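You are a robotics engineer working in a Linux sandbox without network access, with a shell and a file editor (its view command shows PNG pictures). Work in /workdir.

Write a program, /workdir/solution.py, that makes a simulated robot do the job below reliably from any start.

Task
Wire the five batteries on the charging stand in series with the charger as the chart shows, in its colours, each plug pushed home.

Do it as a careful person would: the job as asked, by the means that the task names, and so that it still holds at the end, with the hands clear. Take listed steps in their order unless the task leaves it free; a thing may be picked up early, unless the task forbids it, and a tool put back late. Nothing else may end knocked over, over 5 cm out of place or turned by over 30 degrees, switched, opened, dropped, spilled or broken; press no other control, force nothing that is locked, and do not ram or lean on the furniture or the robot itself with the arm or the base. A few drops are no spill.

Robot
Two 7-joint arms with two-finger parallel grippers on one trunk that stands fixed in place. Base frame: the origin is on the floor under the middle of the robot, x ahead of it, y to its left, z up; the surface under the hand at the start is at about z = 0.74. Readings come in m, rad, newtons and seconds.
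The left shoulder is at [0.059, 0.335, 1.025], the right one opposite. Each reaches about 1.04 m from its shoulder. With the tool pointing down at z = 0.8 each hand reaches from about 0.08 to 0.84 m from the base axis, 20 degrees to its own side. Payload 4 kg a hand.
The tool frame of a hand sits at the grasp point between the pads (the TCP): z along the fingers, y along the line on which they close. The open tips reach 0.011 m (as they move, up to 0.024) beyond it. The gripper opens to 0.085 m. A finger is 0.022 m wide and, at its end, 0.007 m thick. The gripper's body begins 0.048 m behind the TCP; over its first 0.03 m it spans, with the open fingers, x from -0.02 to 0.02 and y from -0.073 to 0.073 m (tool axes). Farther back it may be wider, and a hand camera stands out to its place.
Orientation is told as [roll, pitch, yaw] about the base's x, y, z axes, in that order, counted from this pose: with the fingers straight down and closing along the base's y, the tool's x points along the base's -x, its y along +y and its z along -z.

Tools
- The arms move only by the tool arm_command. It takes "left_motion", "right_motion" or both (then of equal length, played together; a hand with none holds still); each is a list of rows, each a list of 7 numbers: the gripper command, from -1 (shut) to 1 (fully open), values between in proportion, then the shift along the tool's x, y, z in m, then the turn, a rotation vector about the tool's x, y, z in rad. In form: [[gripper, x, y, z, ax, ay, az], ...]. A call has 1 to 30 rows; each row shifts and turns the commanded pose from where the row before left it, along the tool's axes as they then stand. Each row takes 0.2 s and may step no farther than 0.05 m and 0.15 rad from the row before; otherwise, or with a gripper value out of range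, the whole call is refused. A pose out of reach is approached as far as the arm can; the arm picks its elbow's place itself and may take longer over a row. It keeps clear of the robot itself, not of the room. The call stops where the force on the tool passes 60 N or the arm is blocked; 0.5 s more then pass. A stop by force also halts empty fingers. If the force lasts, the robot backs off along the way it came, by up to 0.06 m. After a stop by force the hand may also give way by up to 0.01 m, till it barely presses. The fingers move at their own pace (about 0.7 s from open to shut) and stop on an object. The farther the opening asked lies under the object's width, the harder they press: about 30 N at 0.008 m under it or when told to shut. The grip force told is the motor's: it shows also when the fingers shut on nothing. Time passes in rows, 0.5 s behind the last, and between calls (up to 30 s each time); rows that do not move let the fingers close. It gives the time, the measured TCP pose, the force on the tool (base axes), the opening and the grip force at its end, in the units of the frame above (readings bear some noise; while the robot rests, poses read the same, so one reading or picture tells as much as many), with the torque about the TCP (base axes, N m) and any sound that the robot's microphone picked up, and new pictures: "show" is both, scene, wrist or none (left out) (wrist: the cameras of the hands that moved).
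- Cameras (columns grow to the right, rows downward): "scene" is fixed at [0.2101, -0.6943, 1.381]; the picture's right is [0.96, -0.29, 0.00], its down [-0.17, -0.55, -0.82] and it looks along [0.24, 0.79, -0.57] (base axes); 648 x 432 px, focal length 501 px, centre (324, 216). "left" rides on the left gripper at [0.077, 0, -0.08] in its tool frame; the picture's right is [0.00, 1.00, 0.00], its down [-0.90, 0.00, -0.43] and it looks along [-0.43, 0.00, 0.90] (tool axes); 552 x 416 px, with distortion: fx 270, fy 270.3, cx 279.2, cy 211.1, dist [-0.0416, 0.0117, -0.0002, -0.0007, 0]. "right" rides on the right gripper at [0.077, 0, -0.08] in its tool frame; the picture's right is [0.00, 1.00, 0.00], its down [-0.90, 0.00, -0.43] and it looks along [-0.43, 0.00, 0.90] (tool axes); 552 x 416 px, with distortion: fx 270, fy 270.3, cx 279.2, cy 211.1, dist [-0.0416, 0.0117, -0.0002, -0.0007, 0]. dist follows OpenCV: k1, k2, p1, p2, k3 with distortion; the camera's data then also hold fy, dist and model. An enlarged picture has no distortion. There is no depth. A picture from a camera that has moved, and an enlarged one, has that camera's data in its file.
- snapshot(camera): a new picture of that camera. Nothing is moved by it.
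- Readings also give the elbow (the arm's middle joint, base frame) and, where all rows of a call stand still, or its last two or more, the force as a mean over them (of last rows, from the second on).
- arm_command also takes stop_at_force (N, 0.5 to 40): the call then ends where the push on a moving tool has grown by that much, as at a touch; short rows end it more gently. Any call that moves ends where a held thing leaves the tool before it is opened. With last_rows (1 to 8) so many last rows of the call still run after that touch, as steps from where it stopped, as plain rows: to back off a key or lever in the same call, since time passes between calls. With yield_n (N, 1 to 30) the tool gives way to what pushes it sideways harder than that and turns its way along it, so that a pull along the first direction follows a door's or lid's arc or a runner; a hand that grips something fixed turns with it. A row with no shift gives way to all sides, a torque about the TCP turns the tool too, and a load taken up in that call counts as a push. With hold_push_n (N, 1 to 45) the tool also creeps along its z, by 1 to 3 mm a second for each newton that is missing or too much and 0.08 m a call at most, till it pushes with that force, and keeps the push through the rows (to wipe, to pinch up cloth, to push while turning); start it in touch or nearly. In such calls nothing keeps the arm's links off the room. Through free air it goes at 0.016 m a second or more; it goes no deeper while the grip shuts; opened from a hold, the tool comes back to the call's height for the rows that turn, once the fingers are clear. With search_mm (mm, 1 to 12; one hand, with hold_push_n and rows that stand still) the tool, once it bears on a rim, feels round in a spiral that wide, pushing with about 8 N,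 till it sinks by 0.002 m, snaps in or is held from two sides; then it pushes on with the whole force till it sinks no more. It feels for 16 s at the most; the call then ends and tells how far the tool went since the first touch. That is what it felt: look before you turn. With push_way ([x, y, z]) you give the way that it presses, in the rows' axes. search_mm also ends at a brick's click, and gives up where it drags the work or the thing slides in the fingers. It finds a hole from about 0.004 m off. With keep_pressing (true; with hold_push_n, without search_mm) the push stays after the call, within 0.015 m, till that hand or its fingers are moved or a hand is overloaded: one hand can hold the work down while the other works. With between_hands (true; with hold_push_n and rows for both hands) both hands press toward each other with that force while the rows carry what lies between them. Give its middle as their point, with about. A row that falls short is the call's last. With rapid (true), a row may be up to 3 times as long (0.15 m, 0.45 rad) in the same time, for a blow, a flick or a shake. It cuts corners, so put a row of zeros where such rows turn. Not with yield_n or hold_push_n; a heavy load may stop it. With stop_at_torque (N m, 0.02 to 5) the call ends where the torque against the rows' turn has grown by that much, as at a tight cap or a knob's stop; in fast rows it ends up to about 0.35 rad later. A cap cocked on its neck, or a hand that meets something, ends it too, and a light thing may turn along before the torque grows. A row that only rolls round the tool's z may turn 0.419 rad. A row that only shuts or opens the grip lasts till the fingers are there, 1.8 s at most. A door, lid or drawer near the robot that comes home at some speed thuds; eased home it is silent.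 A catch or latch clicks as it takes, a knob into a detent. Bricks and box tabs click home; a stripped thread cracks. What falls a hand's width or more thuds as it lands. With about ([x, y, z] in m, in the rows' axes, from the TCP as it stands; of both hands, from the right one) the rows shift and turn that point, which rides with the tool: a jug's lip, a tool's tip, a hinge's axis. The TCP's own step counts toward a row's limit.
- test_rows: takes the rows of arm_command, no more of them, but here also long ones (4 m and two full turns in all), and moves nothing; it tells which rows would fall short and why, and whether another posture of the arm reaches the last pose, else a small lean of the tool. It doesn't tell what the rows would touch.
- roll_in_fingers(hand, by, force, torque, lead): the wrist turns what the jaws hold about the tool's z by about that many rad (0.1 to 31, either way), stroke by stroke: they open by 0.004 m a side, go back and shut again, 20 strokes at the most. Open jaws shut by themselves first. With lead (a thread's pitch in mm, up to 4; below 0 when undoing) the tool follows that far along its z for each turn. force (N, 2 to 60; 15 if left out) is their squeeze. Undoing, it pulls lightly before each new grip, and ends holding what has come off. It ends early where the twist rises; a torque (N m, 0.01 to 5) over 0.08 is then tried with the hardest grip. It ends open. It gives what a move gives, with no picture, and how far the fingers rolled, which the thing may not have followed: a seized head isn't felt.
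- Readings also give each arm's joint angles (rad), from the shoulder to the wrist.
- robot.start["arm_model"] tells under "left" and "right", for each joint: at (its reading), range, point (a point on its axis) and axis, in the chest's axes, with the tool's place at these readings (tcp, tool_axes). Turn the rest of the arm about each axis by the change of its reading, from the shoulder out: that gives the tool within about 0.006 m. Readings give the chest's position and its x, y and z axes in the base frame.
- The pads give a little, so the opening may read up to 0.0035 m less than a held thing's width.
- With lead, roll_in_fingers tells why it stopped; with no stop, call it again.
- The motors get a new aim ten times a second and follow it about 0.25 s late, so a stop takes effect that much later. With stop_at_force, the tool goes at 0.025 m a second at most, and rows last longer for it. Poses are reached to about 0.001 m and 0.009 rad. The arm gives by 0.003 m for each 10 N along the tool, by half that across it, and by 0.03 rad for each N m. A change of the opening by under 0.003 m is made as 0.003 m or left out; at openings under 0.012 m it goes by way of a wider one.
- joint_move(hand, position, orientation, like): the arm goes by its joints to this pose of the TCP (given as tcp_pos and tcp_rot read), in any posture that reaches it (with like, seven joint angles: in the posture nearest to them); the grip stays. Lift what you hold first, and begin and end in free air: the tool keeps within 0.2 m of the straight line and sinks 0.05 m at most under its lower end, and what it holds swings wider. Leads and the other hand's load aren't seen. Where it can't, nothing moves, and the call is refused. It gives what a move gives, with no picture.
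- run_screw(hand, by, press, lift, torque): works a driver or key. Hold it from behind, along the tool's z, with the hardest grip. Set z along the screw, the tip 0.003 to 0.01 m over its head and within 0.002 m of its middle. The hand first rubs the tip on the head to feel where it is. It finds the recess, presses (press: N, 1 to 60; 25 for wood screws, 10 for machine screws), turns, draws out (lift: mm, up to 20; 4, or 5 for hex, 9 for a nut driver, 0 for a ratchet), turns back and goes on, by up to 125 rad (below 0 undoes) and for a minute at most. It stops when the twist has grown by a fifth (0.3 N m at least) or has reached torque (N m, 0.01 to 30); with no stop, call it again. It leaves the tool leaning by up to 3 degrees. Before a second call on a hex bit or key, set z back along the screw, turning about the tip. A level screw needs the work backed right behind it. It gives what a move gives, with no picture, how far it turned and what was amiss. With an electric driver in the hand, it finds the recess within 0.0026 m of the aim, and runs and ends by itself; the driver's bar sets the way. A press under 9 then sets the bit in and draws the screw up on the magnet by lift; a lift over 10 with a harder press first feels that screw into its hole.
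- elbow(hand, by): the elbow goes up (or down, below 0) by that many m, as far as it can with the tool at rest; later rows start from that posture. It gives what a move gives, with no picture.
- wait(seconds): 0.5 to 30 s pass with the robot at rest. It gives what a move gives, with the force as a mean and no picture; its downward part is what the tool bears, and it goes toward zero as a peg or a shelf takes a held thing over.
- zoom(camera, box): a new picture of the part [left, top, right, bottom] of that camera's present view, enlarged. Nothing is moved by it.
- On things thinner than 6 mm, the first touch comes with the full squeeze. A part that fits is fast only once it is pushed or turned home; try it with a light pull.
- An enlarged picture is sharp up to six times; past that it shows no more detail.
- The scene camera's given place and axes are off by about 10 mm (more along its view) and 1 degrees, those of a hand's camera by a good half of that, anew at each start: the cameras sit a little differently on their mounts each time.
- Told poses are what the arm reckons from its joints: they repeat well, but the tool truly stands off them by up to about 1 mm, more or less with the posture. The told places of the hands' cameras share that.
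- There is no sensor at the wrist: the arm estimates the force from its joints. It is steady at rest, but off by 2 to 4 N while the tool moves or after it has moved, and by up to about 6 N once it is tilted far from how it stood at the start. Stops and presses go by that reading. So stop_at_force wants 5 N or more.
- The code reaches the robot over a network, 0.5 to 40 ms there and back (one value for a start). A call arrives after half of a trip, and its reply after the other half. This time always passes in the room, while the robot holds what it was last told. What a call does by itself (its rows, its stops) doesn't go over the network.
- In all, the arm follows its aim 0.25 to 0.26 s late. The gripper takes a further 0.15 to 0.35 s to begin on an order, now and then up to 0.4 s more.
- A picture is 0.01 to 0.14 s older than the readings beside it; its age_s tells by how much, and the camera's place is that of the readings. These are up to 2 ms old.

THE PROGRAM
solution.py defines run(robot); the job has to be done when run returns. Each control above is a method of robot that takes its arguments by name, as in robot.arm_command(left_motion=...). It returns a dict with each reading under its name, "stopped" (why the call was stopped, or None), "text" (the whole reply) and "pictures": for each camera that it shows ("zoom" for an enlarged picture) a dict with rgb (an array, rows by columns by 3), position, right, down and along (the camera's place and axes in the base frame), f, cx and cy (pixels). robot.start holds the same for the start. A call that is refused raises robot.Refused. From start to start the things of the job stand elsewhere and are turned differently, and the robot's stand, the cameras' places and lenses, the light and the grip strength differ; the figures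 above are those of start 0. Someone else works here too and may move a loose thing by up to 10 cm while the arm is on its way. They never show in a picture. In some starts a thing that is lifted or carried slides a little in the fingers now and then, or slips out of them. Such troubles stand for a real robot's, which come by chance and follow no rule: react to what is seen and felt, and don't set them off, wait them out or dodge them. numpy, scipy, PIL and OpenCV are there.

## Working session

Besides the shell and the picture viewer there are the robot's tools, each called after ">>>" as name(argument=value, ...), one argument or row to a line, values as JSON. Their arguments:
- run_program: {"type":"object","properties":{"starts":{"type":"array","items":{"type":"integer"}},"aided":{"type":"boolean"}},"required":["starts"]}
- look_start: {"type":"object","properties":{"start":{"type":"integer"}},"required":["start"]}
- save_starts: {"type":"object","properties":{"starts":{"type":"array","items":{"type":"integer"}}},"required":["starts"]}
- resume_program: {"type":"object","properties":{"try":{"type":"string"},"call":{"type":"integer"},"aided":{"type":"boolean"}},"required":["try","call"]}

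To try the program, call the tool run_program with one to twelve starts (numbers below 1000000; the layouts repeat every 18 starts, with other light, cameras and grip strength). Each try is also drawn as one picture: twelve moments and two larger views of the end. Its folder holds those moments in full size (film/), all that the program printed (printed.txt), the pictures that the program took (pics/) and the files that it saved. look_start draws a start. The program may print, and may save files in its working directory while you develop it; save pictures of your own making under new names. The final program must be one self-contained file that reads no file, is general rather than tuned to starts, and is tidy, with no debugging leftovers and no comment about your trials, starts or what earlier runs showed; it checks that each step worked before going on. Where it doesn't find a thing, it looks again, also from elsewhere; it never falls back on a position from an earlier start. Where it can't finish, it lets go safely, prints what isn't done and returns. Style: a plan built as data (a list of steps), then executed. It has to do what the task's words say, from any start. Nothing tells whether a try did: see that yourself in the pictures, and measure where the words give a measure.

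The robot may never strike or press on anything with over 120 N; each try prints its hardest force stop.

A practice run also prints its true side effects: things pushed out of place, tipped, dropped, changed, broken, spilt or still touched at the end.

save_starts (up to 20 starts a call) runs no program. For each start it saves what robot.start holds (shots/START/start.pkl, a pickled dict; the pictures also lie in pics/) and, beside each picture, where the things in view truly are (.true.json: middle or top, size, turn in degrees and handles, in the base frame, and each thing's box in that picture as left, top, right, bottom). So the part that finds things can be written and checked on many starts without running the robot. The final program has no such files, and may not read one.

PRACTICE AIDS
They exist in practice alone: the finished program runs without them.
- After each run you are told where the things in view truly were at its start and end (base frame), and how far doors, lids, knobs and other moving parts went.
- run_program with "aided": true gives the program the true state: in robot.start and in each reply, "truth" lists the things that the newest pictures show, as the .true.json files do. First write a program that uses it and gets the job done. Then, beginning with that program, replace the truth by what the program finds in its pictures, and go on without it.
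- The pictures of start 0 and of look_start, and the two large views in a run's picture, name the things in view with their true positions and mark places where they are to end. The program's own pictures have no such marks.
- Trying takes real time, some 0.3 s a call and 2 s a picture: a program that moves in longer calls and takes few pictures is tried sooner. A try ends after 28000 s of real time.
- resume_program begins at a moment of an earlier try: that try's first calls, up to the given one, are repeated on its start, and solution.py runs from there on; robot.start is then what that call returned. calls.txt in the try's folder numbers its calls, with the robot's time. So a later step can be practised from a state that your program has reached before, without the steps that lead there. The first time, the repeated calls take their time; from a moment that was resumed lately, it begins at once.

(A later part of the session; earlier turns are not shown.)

```bash
cd /workdir && cat src/40_leads.py
```

```text
# ---------------------------------------------------------------- plugs and cables

def box_corners(xs, ys, zs):
    return np.array(list(itertools.product(xs, ys, zs)), float)


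def silhouette(view, solids):
    """The mask of the convex solids, each given by its corners."""
    mask = np.zeros(view.rgb.shape[:2], np.uint8)
    for corners in solids:
        pairs = np.array(list(itertools.combinations(corners, 2)))
        share = np.linspace(0, 1, 21)[:, None, None]
        points = (pairs[:, 0] * share + pairs[:, 1] * (1 - share)).reshape(-1, 3)
        points = points[(points - view.position) @ view.axes[:, 2] > 0.012]
        if len(points) > 2:
            cv2.fillConvexPoly(mask, cv2.convexHull(view.project(points).astype(np.int32)), 1)
    return mask > 0


def finger_solids(opening, pad=0.0):
    """The fingers and their links as convex solids in the tool's frame."""
    solids, wide = [], FINGER_HALF_WIDTH + pad
    tip = TIP_REACH - 0.012 * (opening / FULL_OPENING) ** 3
    for side in (1, -1):
        inner, outer = side * (opening / 2 - pad), side * (opening / 2 + 0.0075 + pad)
        solids.append(box_corners([-wide, wide], [inner, outer], [tip - 0.04, tip + pad]))
        solids.append(np.vstack([
            box_corners([-wide - 0.003, wide + 0.003], [inner, outer + side * 0.004], [tip - 0.04, tip - 0.022]),
            box_corners([-wide, wide], [outer + side * 0.02], [tip - 0.05]),
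            box_corners([-wide, wide], [side * (0.062 + 0.14 * opening)], [-0.07]),
            box_corners([-0.021, 0.021], [side * 0.004, side * 0.04], [-0.045, -0.07])]))
    return solids


def stand_solid(stand):
    return np.array([stand.at(*c) for c in box_corners([-0.014, 0.18], [-0.34, 0.34], [0.0, STAND_HEIGHT])])


def read_colours(view, stand):
    """Give the view its maps: how much each pixel is of a lead's colour or brass, and where that can be told.

    The table's own colour counts as white.
    """
    rgb = cv2.GaussianBlur(view.rgb.astype(np.float32), (0, 0), 0.6)
    at, axes = view.tool
    fingers = silhouette(view, [at + solid @ axes.T for solid in finger_solids(view.opening, 0.001)])
    behind = silhouette(view, [stand_solid(stand)])
    grid = np.stack(np.meshgrid(np.arange(0, rgb.shape[1], 4), np.arange(0, rgb.shape[0], 4)), -1)
    inward, left, _ = np.moveaxis(stand.local(view.on_level(grid, stand.table)), -1, 0)
    bare = (inward > -0.27) & (inward < -0.02) & (abs(left) < 0.5) & ~(fingers | behind)[::4, ::4]
    red, green, blue = np.moveaxis(rgb / np.median(rgb[::4, ::4][bare], axis=0), -1, 0)
    light, grey = np.maximum.reduce([red, green, blue]), np.minimum.reduce([red, green, blue])
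    size = int(0.06 * view.f / (view.position[2] - stand.table)) | 1
    surround = cv2.morphologyEx(grey, cv2.MORPH_CLOSE, np.ones((size, size), np.uint8))
    redness = (red - green) / (red + green + 0.1)
    yellowness = (green - blue) / np.minimum(green + blue + 0.1, 1.1) * ramp(rgb[..., 2], 250, 230)
    maps = {"red": ramp(redness, 0.14, 0.40),
            "blue": ramp((blue - red) / (blue + red + 0.1), 0.10, 0.42) * ramp(blue, 0.25, 0.45),
            "brass": ramp(yellowness, 0.06, 0.24) * (1 - ramp(redness, 0.25, 0.40))}
    coloured = np.maximum.reduce(list(maps.values()))
    dark = ramp(1 - light / np.maximum(surround, 0.05), 0.28, 0.54)
    gloss = cv2.getStructuringElement(cv2.MORPH_ELLIPSE, (size // 11 | 1,) * 2)
    maps["black"] = cv2.morphologyEx(dark * (1 - coloured), cv2.MORPH_CLOSE, gloss) * (1 - coloured)
    anything = np.maximum(coloured, maps["black"])
    view.maps = {}
    for colour in COLOURS:
        known = ~fingers if colour != "black" else ~fingers & ~behind & (surround > 0.4)
        other = np.clip(anything - maps[colour] - maps["brass"], 0, 1) * ~behind
        layers = [maps[colour] * known, maps["brass"] * ~fingers, other * known, known]
        view.maps[colour] = np.dstack(layers).astype(np.float32)
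    return view


def sample_maps(views, colour, points):
    """For each view and point: how much it is of this colour, brass or another lead, and whether that is known."""
    return np.moveaxis(np.array([view.sample(view.maps[colour], points) for view in views]), -1, 0)


@dataclass(eq=False)
class Plug:
    """A plug by the middle of its barrel's front and the way its pin points."""
    colour: str
    front: np.ndarray
    way: np.ndarray
    score: float = 1.0
    socket: int = None

    @property
    def middle(self):
        return self.front - self.way * BARREL_LENGTH / 2

    @property
    def tail(self):
        return self.front - self.way * (BARREL_LENGTH + BOOT_LENGTH)

    @property
    def yaw(self):
        return float(np.arctan2(self.way[1], self.way[0]))

    @property
    def pitch(self):
        return float(np.arcsin(self.way[2]))


@dataclass(eq=False)
class Lead:
    colour: str
    plugs: tuple
    path: np.ndarray = field(repr=False)
    margin: float = 0.0

    @property
    def anchored(self):
        return any(plug.socket is not None for plug in self.plugs)

    def other(self, plug):
        return self.plugs[plug is self.plugs[0]]

    def path_from(self, plug):
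        return self.path if plug is self.plugs[0] else self.path[::-1]


def plug_probes(margin):
    """Points just inside and outside a plug's outline: along, across, the lean of its round ends, then
    what should be seen there (colour, brass) and the weight of each."""
    probes, radius, length = [], BARREL_RADIUS, BARREL_LENGTH
    for along, side in itertools.product(np.linspace(-0.024, -0.004, 5), (1, -1)):
        probes += [(along, side * (radius - margin), 0, 1, 0, 1, 0), (along, side * (radius + margin), 0, 0, 0, 0.6, 0)]
    probes += [(along, 0, 0, 1, 0, 1, 0) for along in (-0.007, -0.014, -0.021, -0.032, -0.037)]
    for side in (1, -1):
        probes += [(-margin, side * 0.004, 0.0057, 1, 0, 1, 0), (margin, side * 0.0052, 0.0047, 0, 0, 1, 0),
                   (-length + margin + 0.001, side * 0.0052, -0.004, 1, 0, 0.6, 0),
                   (-length - 0.001 - 1.5 * margin, side * (0.0046 + margin), -0.003, 0, 0, 0.6, 0),
                   (-0.036, side * (0.0033 + margin), 0, 0, 0, 0.6, 0)]
        probes += [(along, side * (PIN_RADIUS + margin), 0, 0, 0, 0.3, 0.5) for along in (0.011, 0.014)]
        probes += [(along, side * max(PIN_RADIUS - margin, 0), 0, 0, 1, 0, 0.8) for along in (0.011, 0.014)]
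    probes += [(margin + 0.0005, 0, radius, 0, 1, 0, 1), (PIN_LENGTH - margin - 0.0005, 0, 0.001, 0, 1, 0, 1.5),
               (PIN_LENGTH + margin, 0, 0.001, 0, 0, 0, 1.5)]
    return np.array(probes)


def plug_scores(views, colour, fronts, ways, margin):
    """How well plugs at these places explain the views (1 at best)."""
    probes = plug_probes(margin)
    misfit, weight = 0.0, 0.0
    for view in views:
        ray = unit(fronts - view.position)
        across = np.cross(ways, ray)
        sine = np.maximum(np.linalg.norm(across, axis=1, keepdims=True), 0.35)
        along = probes[:, 0] + probes[:, 2] * abs((ways * ray).sum(1, keepdims=True)) / sine
        points = fronts[:, None] + along[..., None] * ways[:, None] + probes[:, 1, None] * unit(across)[:, None]
        own, brass, other, known = np.moveaxis(view.sample(view.maps[colour], points), -1, 0)
        hidden = 1 - 0.6 * other
        misfit = misfit + (probes[:, 5] * abs(own - probes[:, 3] * known * hidden)
                           + probes[:, 6] * abs(brass - probes[:, 4] * known * hidden) * known).sum(1)
        weight = weight + ((probes[:, 5] + probes[:, 6]) * known).sum(1)
    prior = 0.1 * probes[:, 5:].sum()
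    return 1 - (2 * misfit + prior) / (weight + prior)


def climb(score, start, spread, rounds=7, count=250):
    """The best parameters near the start, found by sampling ever closer to the best ones so far."""
    random = np.random.default_rng(0)
    mean, root, best, best_score = np.array(start, float), np.diag(spread), None, -np.inf
    for _ in range(rounds):
        trials = mean + random.standard_normal((count, len(mean))) @ root.T
        trials[0] = mean
        scores = score(trials)
        elite = trials[np.argsort(-scores)[:count // 8]]
        if scores.max() > best_score:
            best, best_score = elite[0], float(scores.max())
        root = np.linalg.cholesky((elite - mean).T @ (elite - mean) / len(elite) + np.diag(np.square(spread)) * 1e-4)
        mean = elite.mean(0)
    return best, best_score


def resting_penalty(stand, fronts, ways):
    """Plugs cannot lie in the table, and they mostly lie flat on it."""
    rises = np.stack([fronts[:, 2], fronts[:, 2] - BARREL_LENGTH * ways[:, 2]]) - stand.table - BARREL_RADIUS
    return (np.maximum(-rises - 0.001, 0) * 30 + np.minimum(abs(rises), 0.004) * 2).sum(0)


def refine_plug(views, stand, plug):
    """The plug's best fit near this place. One that is nearly level on the table is taken to lie flat."""
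    def score(trials):
        ways = heading(trials[:, 3], trials[:, 4])
        fronts = trials[:, :3] + ways * BARREL_LENGTH / 2
        return plug_scores(views, plug.colour, fronts, ways, 0.0018) - resting_penalty(stand, fronts, ways)

    best, value = climb(score, [*plug.middle, plug.yaw, plug.pitch], [0.002, 0.002, 0.002, 0.1, 0.1])
    flat = -0.075 < best[4] < 0.06 and best[2] < stand.table + BARREL_RADIUS + 0.002
    way = heading(best[3], 0.0 if flat else best[4] + 0.02)
    return Plug(plug.colour, best[:3] + way * BARREL_LENGTH / 2, way, value)


def plug_seeds(views, stand, colour, span):
    """Places where the views agree on a patch of this colour as thick as a barrel, and those with a brass pin."""
    grain = 0.002
    inward, left = np.meshgrid(np.arange(-0.37, -0.002, grain), np.arange(span[0], span[1], grain), indexing="ij")
    plane = stand.at(0, 0, 0) + np.stack([inward, left, 0 * left], -1) @ stand.axes.T
    heights = np.r_[np.arange(0.007, 0.03, 0.005), np.arange(0.034, 0.10, 0.007)]
    disc = cv2.getStructuringElement(cv2.MORPH_ELLIPSE, (7, 7)).astype(np.float32)
    barrels, pins = [], []
    for height in heights:
        own, brass, other, known = sample_maps(views, colour, plane + height * UP)
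        hidden = np.clip(1.3 * other + own, 0, 0.85)
        agreed = np.minimum((np.maximum(own, hidden) + 1 - known).min(0), np.sort(own, axis=0)[-2])
        barrels.append(cv2.filter2D(agreed, -1, disc / disc.sum()) - height)
        near = cv2.dilate(np.sort(own, axis=0)[-2], np.ones((15, 15), np.uint8))
        pins.append(cv2.blur(np.sort(brass, axis=0)[-2], (3, 3)) * near - height)

    def peaks(volume, least, count):
        found = np.argwhere((volume == ndimage.maximum_filter(volume, (5, 7, 7))) & (volume > least))
        return [plane[i, j] + heights[k] * UP for k, i, j in sorted(found, key=lambda p: -volume[tuple(p)])[:count]]

    return peaks(np.array(barrels), 0.5, 30), peaks(np.array(pins), 0.2, 12)


def credit(views, plug):
    """How far the plug can be believed: 0 unless its barrel shows its colour and its pin is brass or hidden."""
    def along(start, end):
        return sample_maps(views, plug.colour, plug.front + np.linspace(start, end, 6)[None, :, None] * plug.way)

    own, _, _, known = along(0.003 - BARREL_LENGTH, -0.003)
    barrel = own.sum() / max(known.sum(), 1)
    own, brass, other, known = along(0.007, PIN_LENGTH - 0.002)
    pin = ((brass + 0.25 * (other + own * (plug.colour != "black"))).sum() + 0.5) / (np.maximum(known, brass).sum() + 2)
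    return plug.score + barrel if plug.score > 0.4 and barrel > 0.35 and pin > 0.2 else 0.0


def gap_between(a, b):
    """The least distance between two sets of points."""
    return float(np.linalg.norm(a[:, None] - b[None], axis=2).min())


def plug_line(plug, ahead=-0.003):
    """Points on the plug's axis, from near the barrel's back to this far ahead of its front."""
    return plug.front + np.arange(0.004 - BARREL_LENGTH, ahead, 0.004)[:, None] * plug.way


def apart(plugs, known=()):
    """The plugs without those that take up the room of a known or an earlier one."""
    kept = []
    for plug in plugs:
        if all(gap_between(plug_line(plug), plug_line(other)) > 0.010 for other in [*known, *kept]):
            kept.append(plug)
    return kept


def find_plugs(views, stand, colour, span, known):
    """The loose plugs of this colour within a span along the stand, besides those known."""
    yaws, pitches, shares = box_corners(np.arange(0, 2 * np.pi, 0.175), [0, 0.4, -0.4, -0.8, -1.2],
                                        np.linspace(0, 1, 7)).T
    ways, found = heading(yaws, pitches), []
    barrels, pins = plug_seeds(views, stand, colour, span)
    seeds = [(seed, 0.005 + 0.018 * shares) for seed in barrels] + [(seed, -0.004 - 0.011 * shares) for seed in pins]
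    for seed, slides in seeds:
        sure = [plug for plug in [*known, *found] if plug.score > 0.7]
        if any(gap_between(plug_line(plug, PIN_LENGTH), seed[None]) < 0.005 for plug in sure):
            continue
        fronts = seed + ways * slides[:, None]
        scores = plug_scores(views, colour, fronts, ways, 0.0025) - resting_penalty(stand, fronts, ways)
        if scores.max() > 0.15:
            found.append(refine_plug(views, stand, Plug(colour, fronts[scores.argmax()], ways[scores.argmax()])))
    return apart(sorted((plug for plug in found if credit(views, plug)), key=lambda plug: -plug.score), known)


CABLE_STRIDE = 0.005
DOUBLING_COST = 0.6


def doubled(offsets):
    """Whether points of cables so far apart would be seen as one."""
    return np.square(offsets) @ [1.0, 1.0, 0.25] < 0.004 ** 2


def cable_misfit(views, stand, colour, points):
    """How little the views speak for a cable of this colour at the points (0 at best)."""
    own, _, other, known = sample_maps(views, colour, points)
    missing = np.clip(known - 1.15 * own - 0.75 * other, 0, 1)
    seen = known.sum(0)
    local = stand.local(points)
    in_stand = (local[..., 0] > 0) & (local[..., 2] < STAND_HEIGHT) & (abs(local[..., 1]) < 0.32)
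    sunk = np.maximum(-local[..., 2], 0) * np.where(local[..., 0] > -0.28, 300, 10)
    unseen = np.clip(2.5 - seen, 0, 2) * (0.12 + 2 * abs(local[..., 2]))
    return (missing.max(0) + missing.sum(0) / np.maximum(seen, 1)) / 2 + unseen + sunk + 2 * in_stand


def spread_out(points, ways, costs):
    """The indices of a search's states, the cheapest first, without doubles and with those in a crowd put back."""
    def cells(index, size, turns):
        return np.c_[points[index] / size, ways[index] * turns].round().astype(np.int64) @ 499 ** np.arange(6)

    order = np.argsort(costs)[:len(costs) * 2 // 3 + 1]
    order = order[np.sort(np.unique(cells(order, [0.003, 0.002, 0.003], 3), return_index=True)[1])]
    coarse = cells(order, 0.015, 0.8)
    grouped = np.argsort(coarse, kind="stable")
    crowd = np.arange(len(order)) - np.searchsorted(coarse[grouped], coarse[grouped])
    return order[grouped][np.argsort(costs[order[grouped]] + 0.12 * crowd)]


def trace_cable(views, stand, plug, ends, width=350):
    """Follow the cable from a plug by a beam search; gives the cost and path to each of the other plugs."""
    angles = np.r_[0, np.arange(6) * np.pi / 3, (np.arange(8) + 0.5) * np.pi / 4, 0, np.pi]
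    bends = np.r_[0, [0.16] * 6, [0.36] * 8, 0.55, 0.55]
    paths, ways, costs = plug.tail[None, None], -plug.way[None], np.zeros(1)
    best = {end: (np.inf, None) for end in ends}
    for length in np.arange(CABLE_STRIDE, CABLE_LENGTH * 1.05, CABLE_STRIDE):
        level = unit(np.cross(ways, UP + [0.01, 0.0, 0.0]))
        sideways = np.cos(angles)[:, None] * level[:, None] + np.sin(angles)[:, None] * np.cross(level, ways)[:, None]
        ways = np.cos(bends)[:, None] * ways[:, None] + np.sin(bends)[:, None] * sideways
        points = paths[:, -1:] + CABLE_STRIDE * ways
        misfits = cable_misfit(views, stand, plug.colour, points)
        costs = costs[:, None] + misfits + 0.9 * bends ** 2 + 0.15 * ways[..., 2] ** 2
        points, ways, costs = points.reshape(-1, 3), ways.reshape(-1, 3), costs.ravel()
        to_go = np.min([np.linalg.norm(points - end.tail, axis=1) for end in ends], axis=0)
        keep = spread_out(points, ways, costs + np.maximum(to_go + length - CABLE_LENGTH, 0) / 0.004)[:width]
        points, ways, paths = points[keep], ways[keep], paths[keep // len(bends)]
        costs = costs[keep] + DOUBLING_COST * doubled(paths[:, :-4] - points[:, None]).any(1)
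        paths = np.concatenate([paths, points[:, None]], axis=1)
        for end in ends if length > CABLE_LENGTH * 0.9 else ():
            short = np.linalg.norm(points - end.tail, axis=1)
            total = (costs + short / 0.004 + np.minimum(short / 0.008, 6) ** 2 + 4 * (1 - ways @ end.way)
                     + ((length - CABLE_LENGTH) / 0.008) ** 2)
            if total.min() < best[end][0]:
                best[end] = float(total.min()), paths[total.argmin()]
    return best


UNJOINED_COST = {"red": 90.0, "blue": 45.0, "black": 90.0}    # high where a colour has only one lead


def pairings(plugs):
    """All ways to join some of the plugs in pairs; of two seated plugs none is joined to the other."""
    if len(plugs) < 2:
        yield []
        return
    first, rest = plugs[0], plugs[1:]
    yield from pairings(rest)
    for other in rest:
        if first.socket is None or other.socket is None:
            for pairs in pairings([plug for plug in rest if plug is not other]):
                yield [(first, other)] + pairs


def join_plugs(views, stand, plugs, earlier):
    """The leads that best explain these plugs of one colour, each with its margin over any other pairing.

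    Two plugs that lie where the two ends of one lead lay earlier are likely to be that lead.
    """
    plugs = sorted(plugs, key=lambda plug: -plug.score)[:9]
    if len(plugs) < 2:
        return []
    traces = {plug: trace_cable(views, stand, plug, [end for end in plugs if end is not plug]) for plug in plugs}

    def cost(a, b):
        low, high = sorted([traces[a][b][0], traces[b][a][0]])
        unmoved = any(all(min(np.linalg.norm(p.middle - q.middle) for q in lead.plugs) < 0.008 for p in (a, b))
                      for lead in earlier)
        doubt = sum(40 * max(0.7 - p.score, 0.0) - 15 * (p.socket is not None) for p in (a, b))
        return low + 0.3 * min(high - low, 15) + doubt - 20 * unmoved - UNJOINED_COST[a.colour]

    costs = {pair: cost(*pair) for pair in itertools.combinations(plugs, 2)}
    paths = {(a, b): traces[a][b][1] if traces[a][b][0] < traces[b][a][0] else traces[b][a][1][::-1] for a, b in costs}
    shared = {(p, q): DOUBLING_COST * doubled(paths[p][:, None] - paths[q]).any(1).sum()
              for p, q in itertools.permutations(costs, 2)}

    def total(pairs):
        return sum(costs[pair] for pair in pairs) + sum(shared[two] for two in itertools.combinations(pairs, 2))

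    best, *others = sorted(pairings(plugs), key=total)
    margins = [total(next(pairs for pairs in others if pair not in pairs)) - total(best) for pair in best]
    return [Lead(pair[0].colour, pair, paths[pair], margin) for pair, margin in zip(best, margins)]


@dataclass
class Scene:
    """What one survey showed."""
    stand: Stand
    views: list
    plugs: list
    leads: list

    def lead_of(self, plug):
        return next((lead for lead in self.leads if plug in lead.plugs), None)

    def in_socket(self, index):
        return next((plug for plug in self.plugs if plug.socket == index), None)

    def free_leads(self, colour):
        return [lead for lead in self.leads if lead.colour == colour and not lead.anchored]

    def obstacles(self, without):
        """All that lies around but this plug, as balls: their middles, radii and how hard they are to push aside."""
        balls = [np.zeros((0, 5))]
        parts = [(-0.037, -0.029, 0.0038, 1.5), (-0.023, -0.005, BARREL_RADIUS, 3.0), (0.002, 0.016, PIN_RADIUS, 1.5)]
        for plug, (start, end, radius, hardness) in itertools.product(self.plugs, parts):
            if plug is not without:
                line = plug.front + np.arange(start, end + 0.001, 0.003)[:, None] * plug.way
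                balls.append(np.c_[line, np.tile([radius, hardness], (len(line), 1))])
        for lead in self.leads:
            path = lead.path_from(without)[4:] if without in lead.plugs else lead.path
            line = np.vstack([path, (path[1:] + path[:-1]) / 2])
            balls.append(np.c_[line, np.tile([CABLE_RADIUS, 1.0], (len(line), 1))])
        return np.vstack(balls)

    def loops(self, without):
        """Points on the cables of all plugged-in leads but this one."""
        paths = [lead.path for lead in self.leads if lead.anchored and lead is not without]
        return np.vstack([np.zeros((0, 3)), *paths])

    def covered_to(self, plug):
        """How far along its cable a plug's lead last passes under a plugged-in one: 0 at the plug, None if nowhere."""
        lead = self.lead_of(plug)
        body = plug.front + np.arange(PIN_LENGTH, -0.036, -0.005)[:, None] * plug.way
        cable = lead.path_from(plug)[:None if lead.anchored else len(lead.path) // 2]
        lengths = np.r_[np.zeros(len(body)), CABLE_STRIDE * np.arange(len(cable))]
        offsets = self.loops(lead)[None] - np.vstack([body, cable])[:, None]
        near = np.linalg.norm(offsets[..., :2], axis=2) < np.where(lengths > 0, 0.005, 0.012)[:, None]
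        under = (near & (offsets[..., 2] > 0.006)).any(1)
        return float(lengths[under].max()) if under.any() else None

    def room_map(self, lead):
        """A function that tells for points how far they are, seen from above, from the stand and the loops of
        other plugged-in leads, and how far from any other lead."""
        def cells(points):
            places = (self.stand.local(points)[..., :2] + [0.5, 0.7]) / 0.002
            return np.clip(places, 0, [299, 699]).round().astype(np.int32)

        loops, clutter = np.ones((2, 700, 300), np.uint8)
        cv2.fillConvexPoly(loops, cv2.convexHull(cells(stand_solid(self.stand))), 0)
        for other in self.leads:
            if other is not lead:
                line = cells(np.vstack([other.plugs[0].front, other.path, other.plugs[1].front]))
                cv2.polylines(clutter, [line], False, 0)
                if other.anchored:
                    cv2.fillPoly(loops, [line], 0)
        for plug in self.plugs:
            if lead is None or plug not in lead.plugs or plug.socket is not None:
                line = cells(np.array([plug.front + PIN_LENGTH * plug.way, plug.tail]))
                cv2.polylines(clutter if plug.socket is None else loops, [line], False, 0, 5)
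        maps = 0.002 * np.array([cv2.distanceTransform(m, cv2.DIST_L2, 5) for m in (loops, np.minimum(loops, clutter))])
        return lambda points: maps[:, cells(points)[..., 1], cells(points)[..., 0]]


def read_scene(views, stand, seated, mates, span, earlier=()):
    """The plugs and leads within a span along the stand.

    `seated` gives the colour in each filled socket, `mates` the socket that each one is wired to.
    """
    home = {k: Plug(colour, stand.socket(k), stand.inward, 1.0, k) for k, colour in seated.items()
            if any(span[0] < SOCKET_Y[j] < span[1] for j in (k, mates[k]))}
    loose, leads = [], []
    for colour in COLOURS:
        found = find_plugs(views, stand, colour, span, list(home.values()))
        loose += found
        singles = [plug for k, plug in home.items() if plug.colour == colour and mates[k] not in home]
        leads += join_plugs(views, stand, singles + found, earlier)
    loose.sort(key=lambda plug: -credit(views, plug) - any(plug in lead.plugs for lead in leads))
    plugs = apart(loose) + list(home.values())
    leads = [lead for lead in leads if all(plug in plugs for plug in lead.plugs)]
    for a, b in [(home[k], home[mates[k]]) for k in home if k < mates[k] and mates[k] in home]:
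        leads.append(Lead(a.colour, (a, b), trace_cable(views, stand, a, [b])[b][1]))
    return Scene(stand, views, plugs, leads)


def socket_gap(view, stand, colour, socket):
    """How much of a plug's pin shows in an enlarged view from above: 0 if it is home, None if there is no plug."""
    grain = 0.0001
    out, across = np.arange(-0.004, 0.054, grain), np.arange(-0.004, 0.0041, 0.0005)
    points = stand.socket(socket) - out[:, None, None] * stand.inward + across[:, None] * stand.left
    own, brass, other, known = np.moveaxis(view.sample(view.maps[colour], points), -1, 0)
    bare = grain * int((np.sort(brass, axis=1)[out < PIN_LENGTH, -3] > 0.6).sum())
    gap = bare if bare > 0.00035 else 0.0
    body = (out > gap + 0.004) & (out < gap + BARREL_LENGTH + 0.006)
    return gap if (own + 0.5 * other)[body].sum(0).max() >= 0.5 * known[body].sum(0).max() else None
```

```bash
cd /workdir && cat src/50_grasp.py
```

```text
# ---------------------------------------------------------------- grasps

GRASP_TILT = 0.30       # of the fingers against a plug's normal, so that the hand stays clear of the stand
GRASP_BACK = 0.017      # from the barrel's front to where it is held
GRASP_DEPTH = 0.0212    # from the TCP along the fingers to the plug's axis
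CARRY_HEIGHT = 0.095    # of a plug over the table, clear of the loops
COVER_COST = 4.0        # of lifting a plug from under another lead's loop
SNAG_COST = 8.0         # of catching a plugged-in cable with the fingers


@dataclass
class Grasp:
    """A way to take a plug. `draw` is the shift along the table before it is lifted; `direct` tells whether it
    can go into a socket without being laid down first."""
    hand: str
    tilt: float
    reverse: bool
    back: float
    width: float = 0.024
    shift: float = 0.0
    draw: np.ndarray = None
    direct: bool = False
    cost: float = 0.0

    def pose(self, stand, plug):
        axes = tool_axes(self.tilt, plug.yaw, self.reverse)
        at = plug.front - self.back * plug.way - GRASP_DEPTH * axes[:, 2] + self.shift * axes[:, 1]
        return at + UP * max(stand.table + 0.0007 - lowest_tip((at, axes)), 0.0), axes


def lowest_tip(pose):
    at, axes = pose
    return at[2] + TIP_REACH * axes[2, 2] - FINGER_HALF_WIDTH * abs(axes[2, 0])


def in_tool(pose, plug):
    """The plug in the frame of a tool at this pose."""
    return Plug(plug.colour, (plug.front - pose[0]) @ pose[1], plug.way @ pose[1], plug.score)


def in_room(pose, held):
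    return Plug(held.colour, pose[0] + pose[1] @ held.front, pose[1] @ held.way, held.score)


def hold_tilt(held):
    """The tool's tilt at which a held plug lies level."""
    return float(np.arctan2(held.way[2], abs(held.way[0])))


def pose_for(held, front, yaw, tilt=None):
    """The tool pose that puts a held plug's front at a point, level and with this heading."""
    axes = tool_axes(hold_tilt(held) if tilt is None else tilt, 0.0, held.way[0] > 0)
    way = axes @ held.way
    axes = turn([0.0, 0.0, yaw - np.arctan2(way[1], way[0])]) @ axes
    return front - axes @ held.front, axes


def collides(scene, pose, width):
    """Whether the fingers, the gripper's body or its camera would touch the table, the stand or a seated plug."""
    solids = finger_solids(width, 0.001) + [box_corners([-0.045, 0.0, 0.075], [-0.045, 0.0, 0.045], [-0.085]),
                                            CAMERA_AT + box_corners(*[[-0.022, 0.022]] * 3)]
    share = np.linspace(0.0, 0.5, 4)[:, None, None, None]
    points = np.vstack([(solid[:, None] * share + solid[None] * (1 - share)).reshape(-1, 3) for solid in solids])
    inward, left, height = scene.stand.local(pose[0] + points @ pose[1].T).T
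    face, foot = (inward > -0.001) & (height < STAND_HEIGHT + 0.004), (inward > -0.016) & (height < 0.007)
    hits = (height < -0.002) | (abs(left) < 0.338) & (face | foot)
    among_plugs = (inward > -0.036) & (height < SOCKET_HEIGHT + BARREL_RADIUS)
    for k in [plug.socket for plug in scene.plugs if plug.socket is not None]:
        hits |= among_plugs & (abs(left - SOCKET_Y[k]) < BARREL_RADIUS + 0.001)
    return bool(hits.any())


def crowding(stand, balls, pose, width):
    """How much is in the way of fingers that come down to this pose and shut."""
    x, y, z = ((balls[:, :3] - pose[0]) @ pose[1]).T
    radius, hardness = balls[:, 3] + 0.001, balls[:, 4]
    low = 0.25 + 0.75 * ramp(balls[:, 2] - stand.table, 0.03, 0.012)
    along = np.minimum(FINGER_HALF_WIDTH + radius - abs(x), TIP_REACH + radius - z)
    under = np.minimum(along, 0.0037 + radius - abs(abs(y) - width / 2 - 0.0037))
    pinched = np.minimum(along, np.minimum(width / 2 - abs(y), z - 0.008))
    trapped = np.minimum(along, width / 2 - abs(y))
    brushed = np.minimum(0.02 + radius - abs(x), np.minimum(0.008 - z, 0.03 - z - abs(y)))
    harm = hardness * low * np.maximum(ramp(under, 0, 0.003), ramp(pinched, 0, 0.002))
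    return float((harm + 0.15 * ramp(trapped, 0, 0.003) + 0.03 * ramp(brushed, 0, 0.01)).sum()) / 4


def snags(stand, cables, pose, width, shift=np.zeros(3)):
    """Whether fingers that come down to this pose and then make this shift would catch one of the raised cables."""
    raised = cables[cables[:, 2] > stand.table + 0.015]
    x, y, z = ((raised - pose[0] - np.linspace(0.0, 1.0, 11)[:, None, None] * shift) @ pose[1]).T
    return bool(((abs(x) < FINGER_HALF_WIDTH + 0.003) & (abs(y) < width / 2 + 0.007) & (z < TIP_REACH)).any())


def ways_out(scene, plug):
    """The shifts along the table that bring a plug out from under the loops, the shortest first."""
    lead = scene.lead_of(plug)
    yaws = plug.yaw + np.pi + np.array([0.0, 0.6, -0.6, 1.2, -1.2])
    shifts = np.vstack([length * heading(yaws) for length in (0.025, 0.04, 0.06, 0.08)])
    body = plug.front + np.linspace(PIN_LENGTH, -0.055, 9)[:, None] * plug.way
    clear = scene.room_map(lead)(body + shifts[:, None])[0].min(1) > 0.014
    slack = np.linalg.norm(plug.tail + shifts - lead.other(plug).tail, axis=1) < 0.8 * CABLE_LENGTH
    return shifts[clear & slack]


def carry_strain(stand, hand, start, end):
    """The greatest strain on the way from one pose to another, at the height at which plugs are carried."""
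    swing = SIDE[hand] * (outward_yaw(hand, end[1]) - outward_yaw(hand, start[1]))
    height = stand.table + CARRY_HEIGHT + GRASP_DEPTH
    shift = (end[0] - start[0])[:2]
    return max(strain(hand, (np.r_[start[0][:2] + share * shift, height], turn(UP * swing * share) @ start[1]))
               for share in (0.0, 0.25, 0.5, 0.75))


def rank_grasps(scene, plug, socket):
    """The ways to take a plug that is meant for this socket, the best first."""
    stand, lead, balls, covered = scene.stand, scene.lead_of(plug), scene.obstacles(plug), scene.covered_to(plug)
    balls = balls[np.linalg.norm(balls[:, :2] - plug.middle[:2], axis=1) < 0.09]
    loops = scene.loops(lead)
    cables = np.vstack([loops, lead.path_from(plug)[8:]])
    cover = 0.0 if covered is None else COVER_COST * (1 - 0.75 * ramp(covered, 0.06, 0.11))
    draws = ways_out(scene, plug) if covered is not None and covered < 0.02 else []
    leans = [(plug.pitch + lean, True) for lean in (GRASP_TILT, 0.2, 0.42)]
    leans += [(tilt, False) for tilt in (0.05, -0.15, -0.35)]
    gapes = [(0.024, 0), (0.019, 0), (0.021, 0.0015), (0.021, -0.0015), (0.026, 0.004), (0.026, -0.004)]
    grasps = []
    for (tilt, fits), back, reverse in itertools.product(leans, (GRASP_BACK, 0.021, 0.013, 0.008), (False, True)):
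        options = [Grasp("", tilt, reverse, back, width, shift) for width, shift in gapes]
        for option in options:
            pose = option.pose(stand, plug)
            option.cost = (crowding(stand, balls, pose, option.width) + 0.1 * (option.width < 0.02)
                           + 25 * abs(option.shift) + SNAG_COST * snags(stand, cables, pose, option.width))
        grasp = min(options, key=lambda option: option.cost)
        at, axes = pose = grasp.pose(stand, plug)
        if not -0.6 < tilt < 0.62 or collides(scene, pose, grasp.width):
            continue
        grasp.draw = next((draw for draw in draws if not snags(stand, loops, pose, 0.02, draw)
                           and not collides(scene, (at + draw, axes), 0.02)), None)
        lifted, lifting = (at, cover) if grasp.draw is None else (at + grasp.draw, 0.2 + 5 * np.linalg.norm(grasp.draw))
        seated = pose_for(in_tool(pose, plug), stand.socket(socket), stand.yaw)
        for hand in HANDS:
            take = max(strain(hand, (place, axes)) for place in (at, lifted, lifted + 0.09 * UP))
            if take < 1:
                give = max(strain(hand, seated), carry_strain(stand, hand, (lifted, axes), seated))
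                direct = fits and back > 0.015 and give < 1
                cost = (grasp.cost + lifting + take + (give + abs(tilt - plug.pitch - GRASP_TILT) if direct else 3.0)
                        + 0.35 * reverse + 30 * abs(back - GRASP_BACK) - 0.3 * SIDE[hand] * SOCKET_Y[socket])
                grasps.append(replace(grasp, hand=hand, direct=direct, cost=cost))
    return sorted(grasps, key=lambda grasp: grasp.cost)


def trailing_cost(scene, plug, socket, side):
    """How awkwardly the lead's other plug, which trails on this side, will lie once this one is in the socket."""
    stand, lead = scene.stand, scene.lead_of(plug)
    aside = side * (stand.local(lead.other(plug).middle)[1] - SOCKET_Y[socket])
    reach = np.clip(0.04 + 0.65 * aside, 0.0, 0.165)
    body = np.array([stand.at(-0.04 - reach / 2, SOCKET_Y[socket] + side * (reach - back), 0) for back in (0, 0.03)])
    crossed = ramp(aside, 0.0, -0.04)
    return float(2 * ramp(scene.room_map(lead)(body)[0], 0.02, 0.0).mean() + 1.2 * ramp(reach, 0.11, 0.05)
                 + 1.5 * crossed)


def spot_cost(stand, room, middles, ways, socket, anchor):
    """How awkward a plug is to take for this socket when it lies at these places.

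    If its lead's other plug is in the socket `anchor`, the cable hangs over the table in front of that one.
    """
    loops, clutter = room(middles[:, None] + np.linspace(-0.03, 0.03, 7)[:, None] * ways[:, None]).min(-1)
    inward, left, _ = stand.local(middles).T
    overhung = 0.0 if anchor is None else ramp(abs(left - SOCKET_Y[anchor]), 0.065, 0.03) * ramp(inward, -0.21, -0.17)
    return (COVER_COST * ramp(loops, 0.02, 0.0) + ramp(loops, 0.055, 0.02) + 1.5 * ramp(clutter, 0.025, 0.005)
            + 2 * overhung + 0.35 * np.arccos(np.clip(ways @ stand.inward, -1, 1)) + 2 * abs(left - SOCKET_Y[socket])
            + 5 * ramp(inward, -0.19, -0.28) + 5 * ramp(abs(left), 0.39, 0.46) + 3 * ramp(middles[:, 0], 0.38, 0.28))


def resting_place(scene, plug, held, hand, start, socket):
    """The tool pose that lays a held plug down in the clear, near its socket and pointing at the stand if it can."""
    stand, lead = scene.stand, scene.lead_of(plug)
    tilt = float(np.clip(hold_tilt(held), -0.35, 0.55))
    grid = box_corners(np.arange(-0.22, -0.07, 0.02), SOCKET_Y[socket] + np.arange(-0.3, 0.31, 0.02),
                       (0, 0.6, -0.6, 1.3, -1.3))
    middles = np.array([stand.at(inward, left, BARREL_RADIUS + 0.001) for inward, left, _ in grid])
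    ways = heading(stand.yaw + grid[:, 2])
    costs = spot_cost(stand, scene.room_map(lead), middles, ways, socket, lead.other(plug).socket)
    if lead.anchored:
        costs += 10 * ramp(np.linalg.norm(middles - 0.024 * ways - lead.other(plug).tail, axis=1), 0.19, 0.25)
    for k in np.argsort(costs):
        at, axes = pose_for(held, middles[k] + ways[k] * BARREL_LENGTH / 2, stand.yaw + grid[k, 2], tilt)
        laid = in_room((at, axes), held)
        lowest = min(lowest_tip((at, axes)), min((laid.front + PIN_LENGTH * laid.way)[2], laid.tail[2]) - PIN_RADIUS)
        pose = at + UP * max(stand.table + 0.001 - lowest, 0.0), axes
        within_reach = strain(hand, pose) < 0.7 and carry_strain(stand, hand, start, pose) < 0.9
        if within_reach and not collides(scene, pose, 0.03):
            return pose
    return None


@dataclass
class Tug:
    """A way to draw a plug into the clear by its cable: the pose in which that is pinched, and the pull."""
    hand: str
    pose: tuple
    pull: np.ndarray
    cost: float
    width: float = 0.018


def trail(pinch, middle, length, pulls):
    """Where a plug's middle trails, seen from above, after each of these pulls on a limp cable."""
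    middles = np.tile(middle, (len(pulls), 1))
    for share in np.linspace(0.0, 1.0, 13):
        arms = (middles - pinch - share * pulls) * [1, 1, 0]
        middles = middles - unit(arms) * np.maximum(np.linalg.norm(arms, axis=1, keepdims=True) - length, 0)
    return middles


def rank_tugs(scene, plug, socket):
    """The ways to draw a plug to a better place by its cable, the best first.

    A plug ends up somewhere between where a limp cable and where a stiff one would take it.
    """
    stand, lead, covered, around = scene.stand, scene.lead_of(plug), scene.covered_to(plug), scene.obstacles(None)
    path, room, anchor = lead.path_from(plug), scene.room_map(lead), lead.other(plug).socket
    pulls = np.vstack([length * heading(np.arange(16) * np.pi / 8) for length in (0.04, 0.07, 0.10, 0.13, 0.17)])
    shares, loops, tugs = np.linspace(0.0, 1.0, 13)[:, None, None], scene.loops(lead), []
    for k in range(3, len(path) - 22 if lead.anchored else len(path) // 2, 2):
        pinch, behind, ahead = path[k], k * CABLE_STRIDE, (len(path) - k) * CABLE_STRIDE
        ends = pinch + pulls
        limp = trail(pinch, plug.middle, (np.linalg.norm(pinch - plug.middle) + behind + 0.024) / 2, pulls)
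        costs = (3 * behind + 2 * np.linalg.norm(pulls, axis=1) + 10 * ramp(stand.local(ends)[:, 0], -0.30, -0.36)
                 + 3 * ramp(room(pinch + shares * pulls)[0], 0.02, 0.005).mean(0)
                 + COVER_COST * (covered is not None and behind < covered + 0.012))
        for stiffness in (0.2, 0.8):
            middles = limp + stiffness * (plug.middle + pulls - limp)
            costs += (spot_cost(stand, room, middles, unit((middles - ends) * [1, 1, 0]), socket, anchor)
                      + COVER_COST * ramp(room(ends + shares * (middles - ends))[0].min(0), 0.012, 0.0)) / 2
        if lead.anchored:
            costs += 20 * ramp(np.linalg.norm(ends - lead.other(plug).tail, axis=1) / ahead, 0.8, 0.95)
        balls = around[np.linalg.norm(around[:, None, :3] - path[None, max(k - 5, 0):k + 6], axis=2).min(1) > 0.003]
        rest = path[abs(np.arange(len(path)) - k) > 8]
        spot = Plug(plug.colour, pinch - 0.006 * UP, unit(path[k - 2] - path[k + 2]))
        for hand, tilt, reverse in itertools.product(HANDS, (0.0, 0.3, -0.3), (False, True)):
            at, axes = pose = Grasp(hand, tilt, reverse, 0.0).pose(stand, spot)
            first = max(strain(hand, pose), strain(hand, (at + 0.09 * UP, axes)))
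            if first > 0.9 or collides(scene, pose, Tug.width):
                continue
            first += (2 * crowding(stand, balls, pose, Tug.width) + SNAG_COST / 2 * snags(stand, rest, pose, Tug.width)
                      + abs(tilt) * (3 if pinch[2] < stand.table + 0.01 else 0.5) + 2 * abs(spot.way[2])
                      + 0.1 * reverse)
            for j in np.argsort(costs)[:6]:
                last = strain(hand, (at + pulls[j], axes))
                if last < 0.9 and not collides(scene, (at + pulls[j], axes), Tug.width):
                    cost = costs[j] + first + last + SNAG_COST * snags(stand, loops, pose, Tug.width, pulls[j])
                    tugs.append(Tug(hand, pose, pulls[j], float(cost)))
    return sorted(tugs, key=lambda tug: tug.cost)
```

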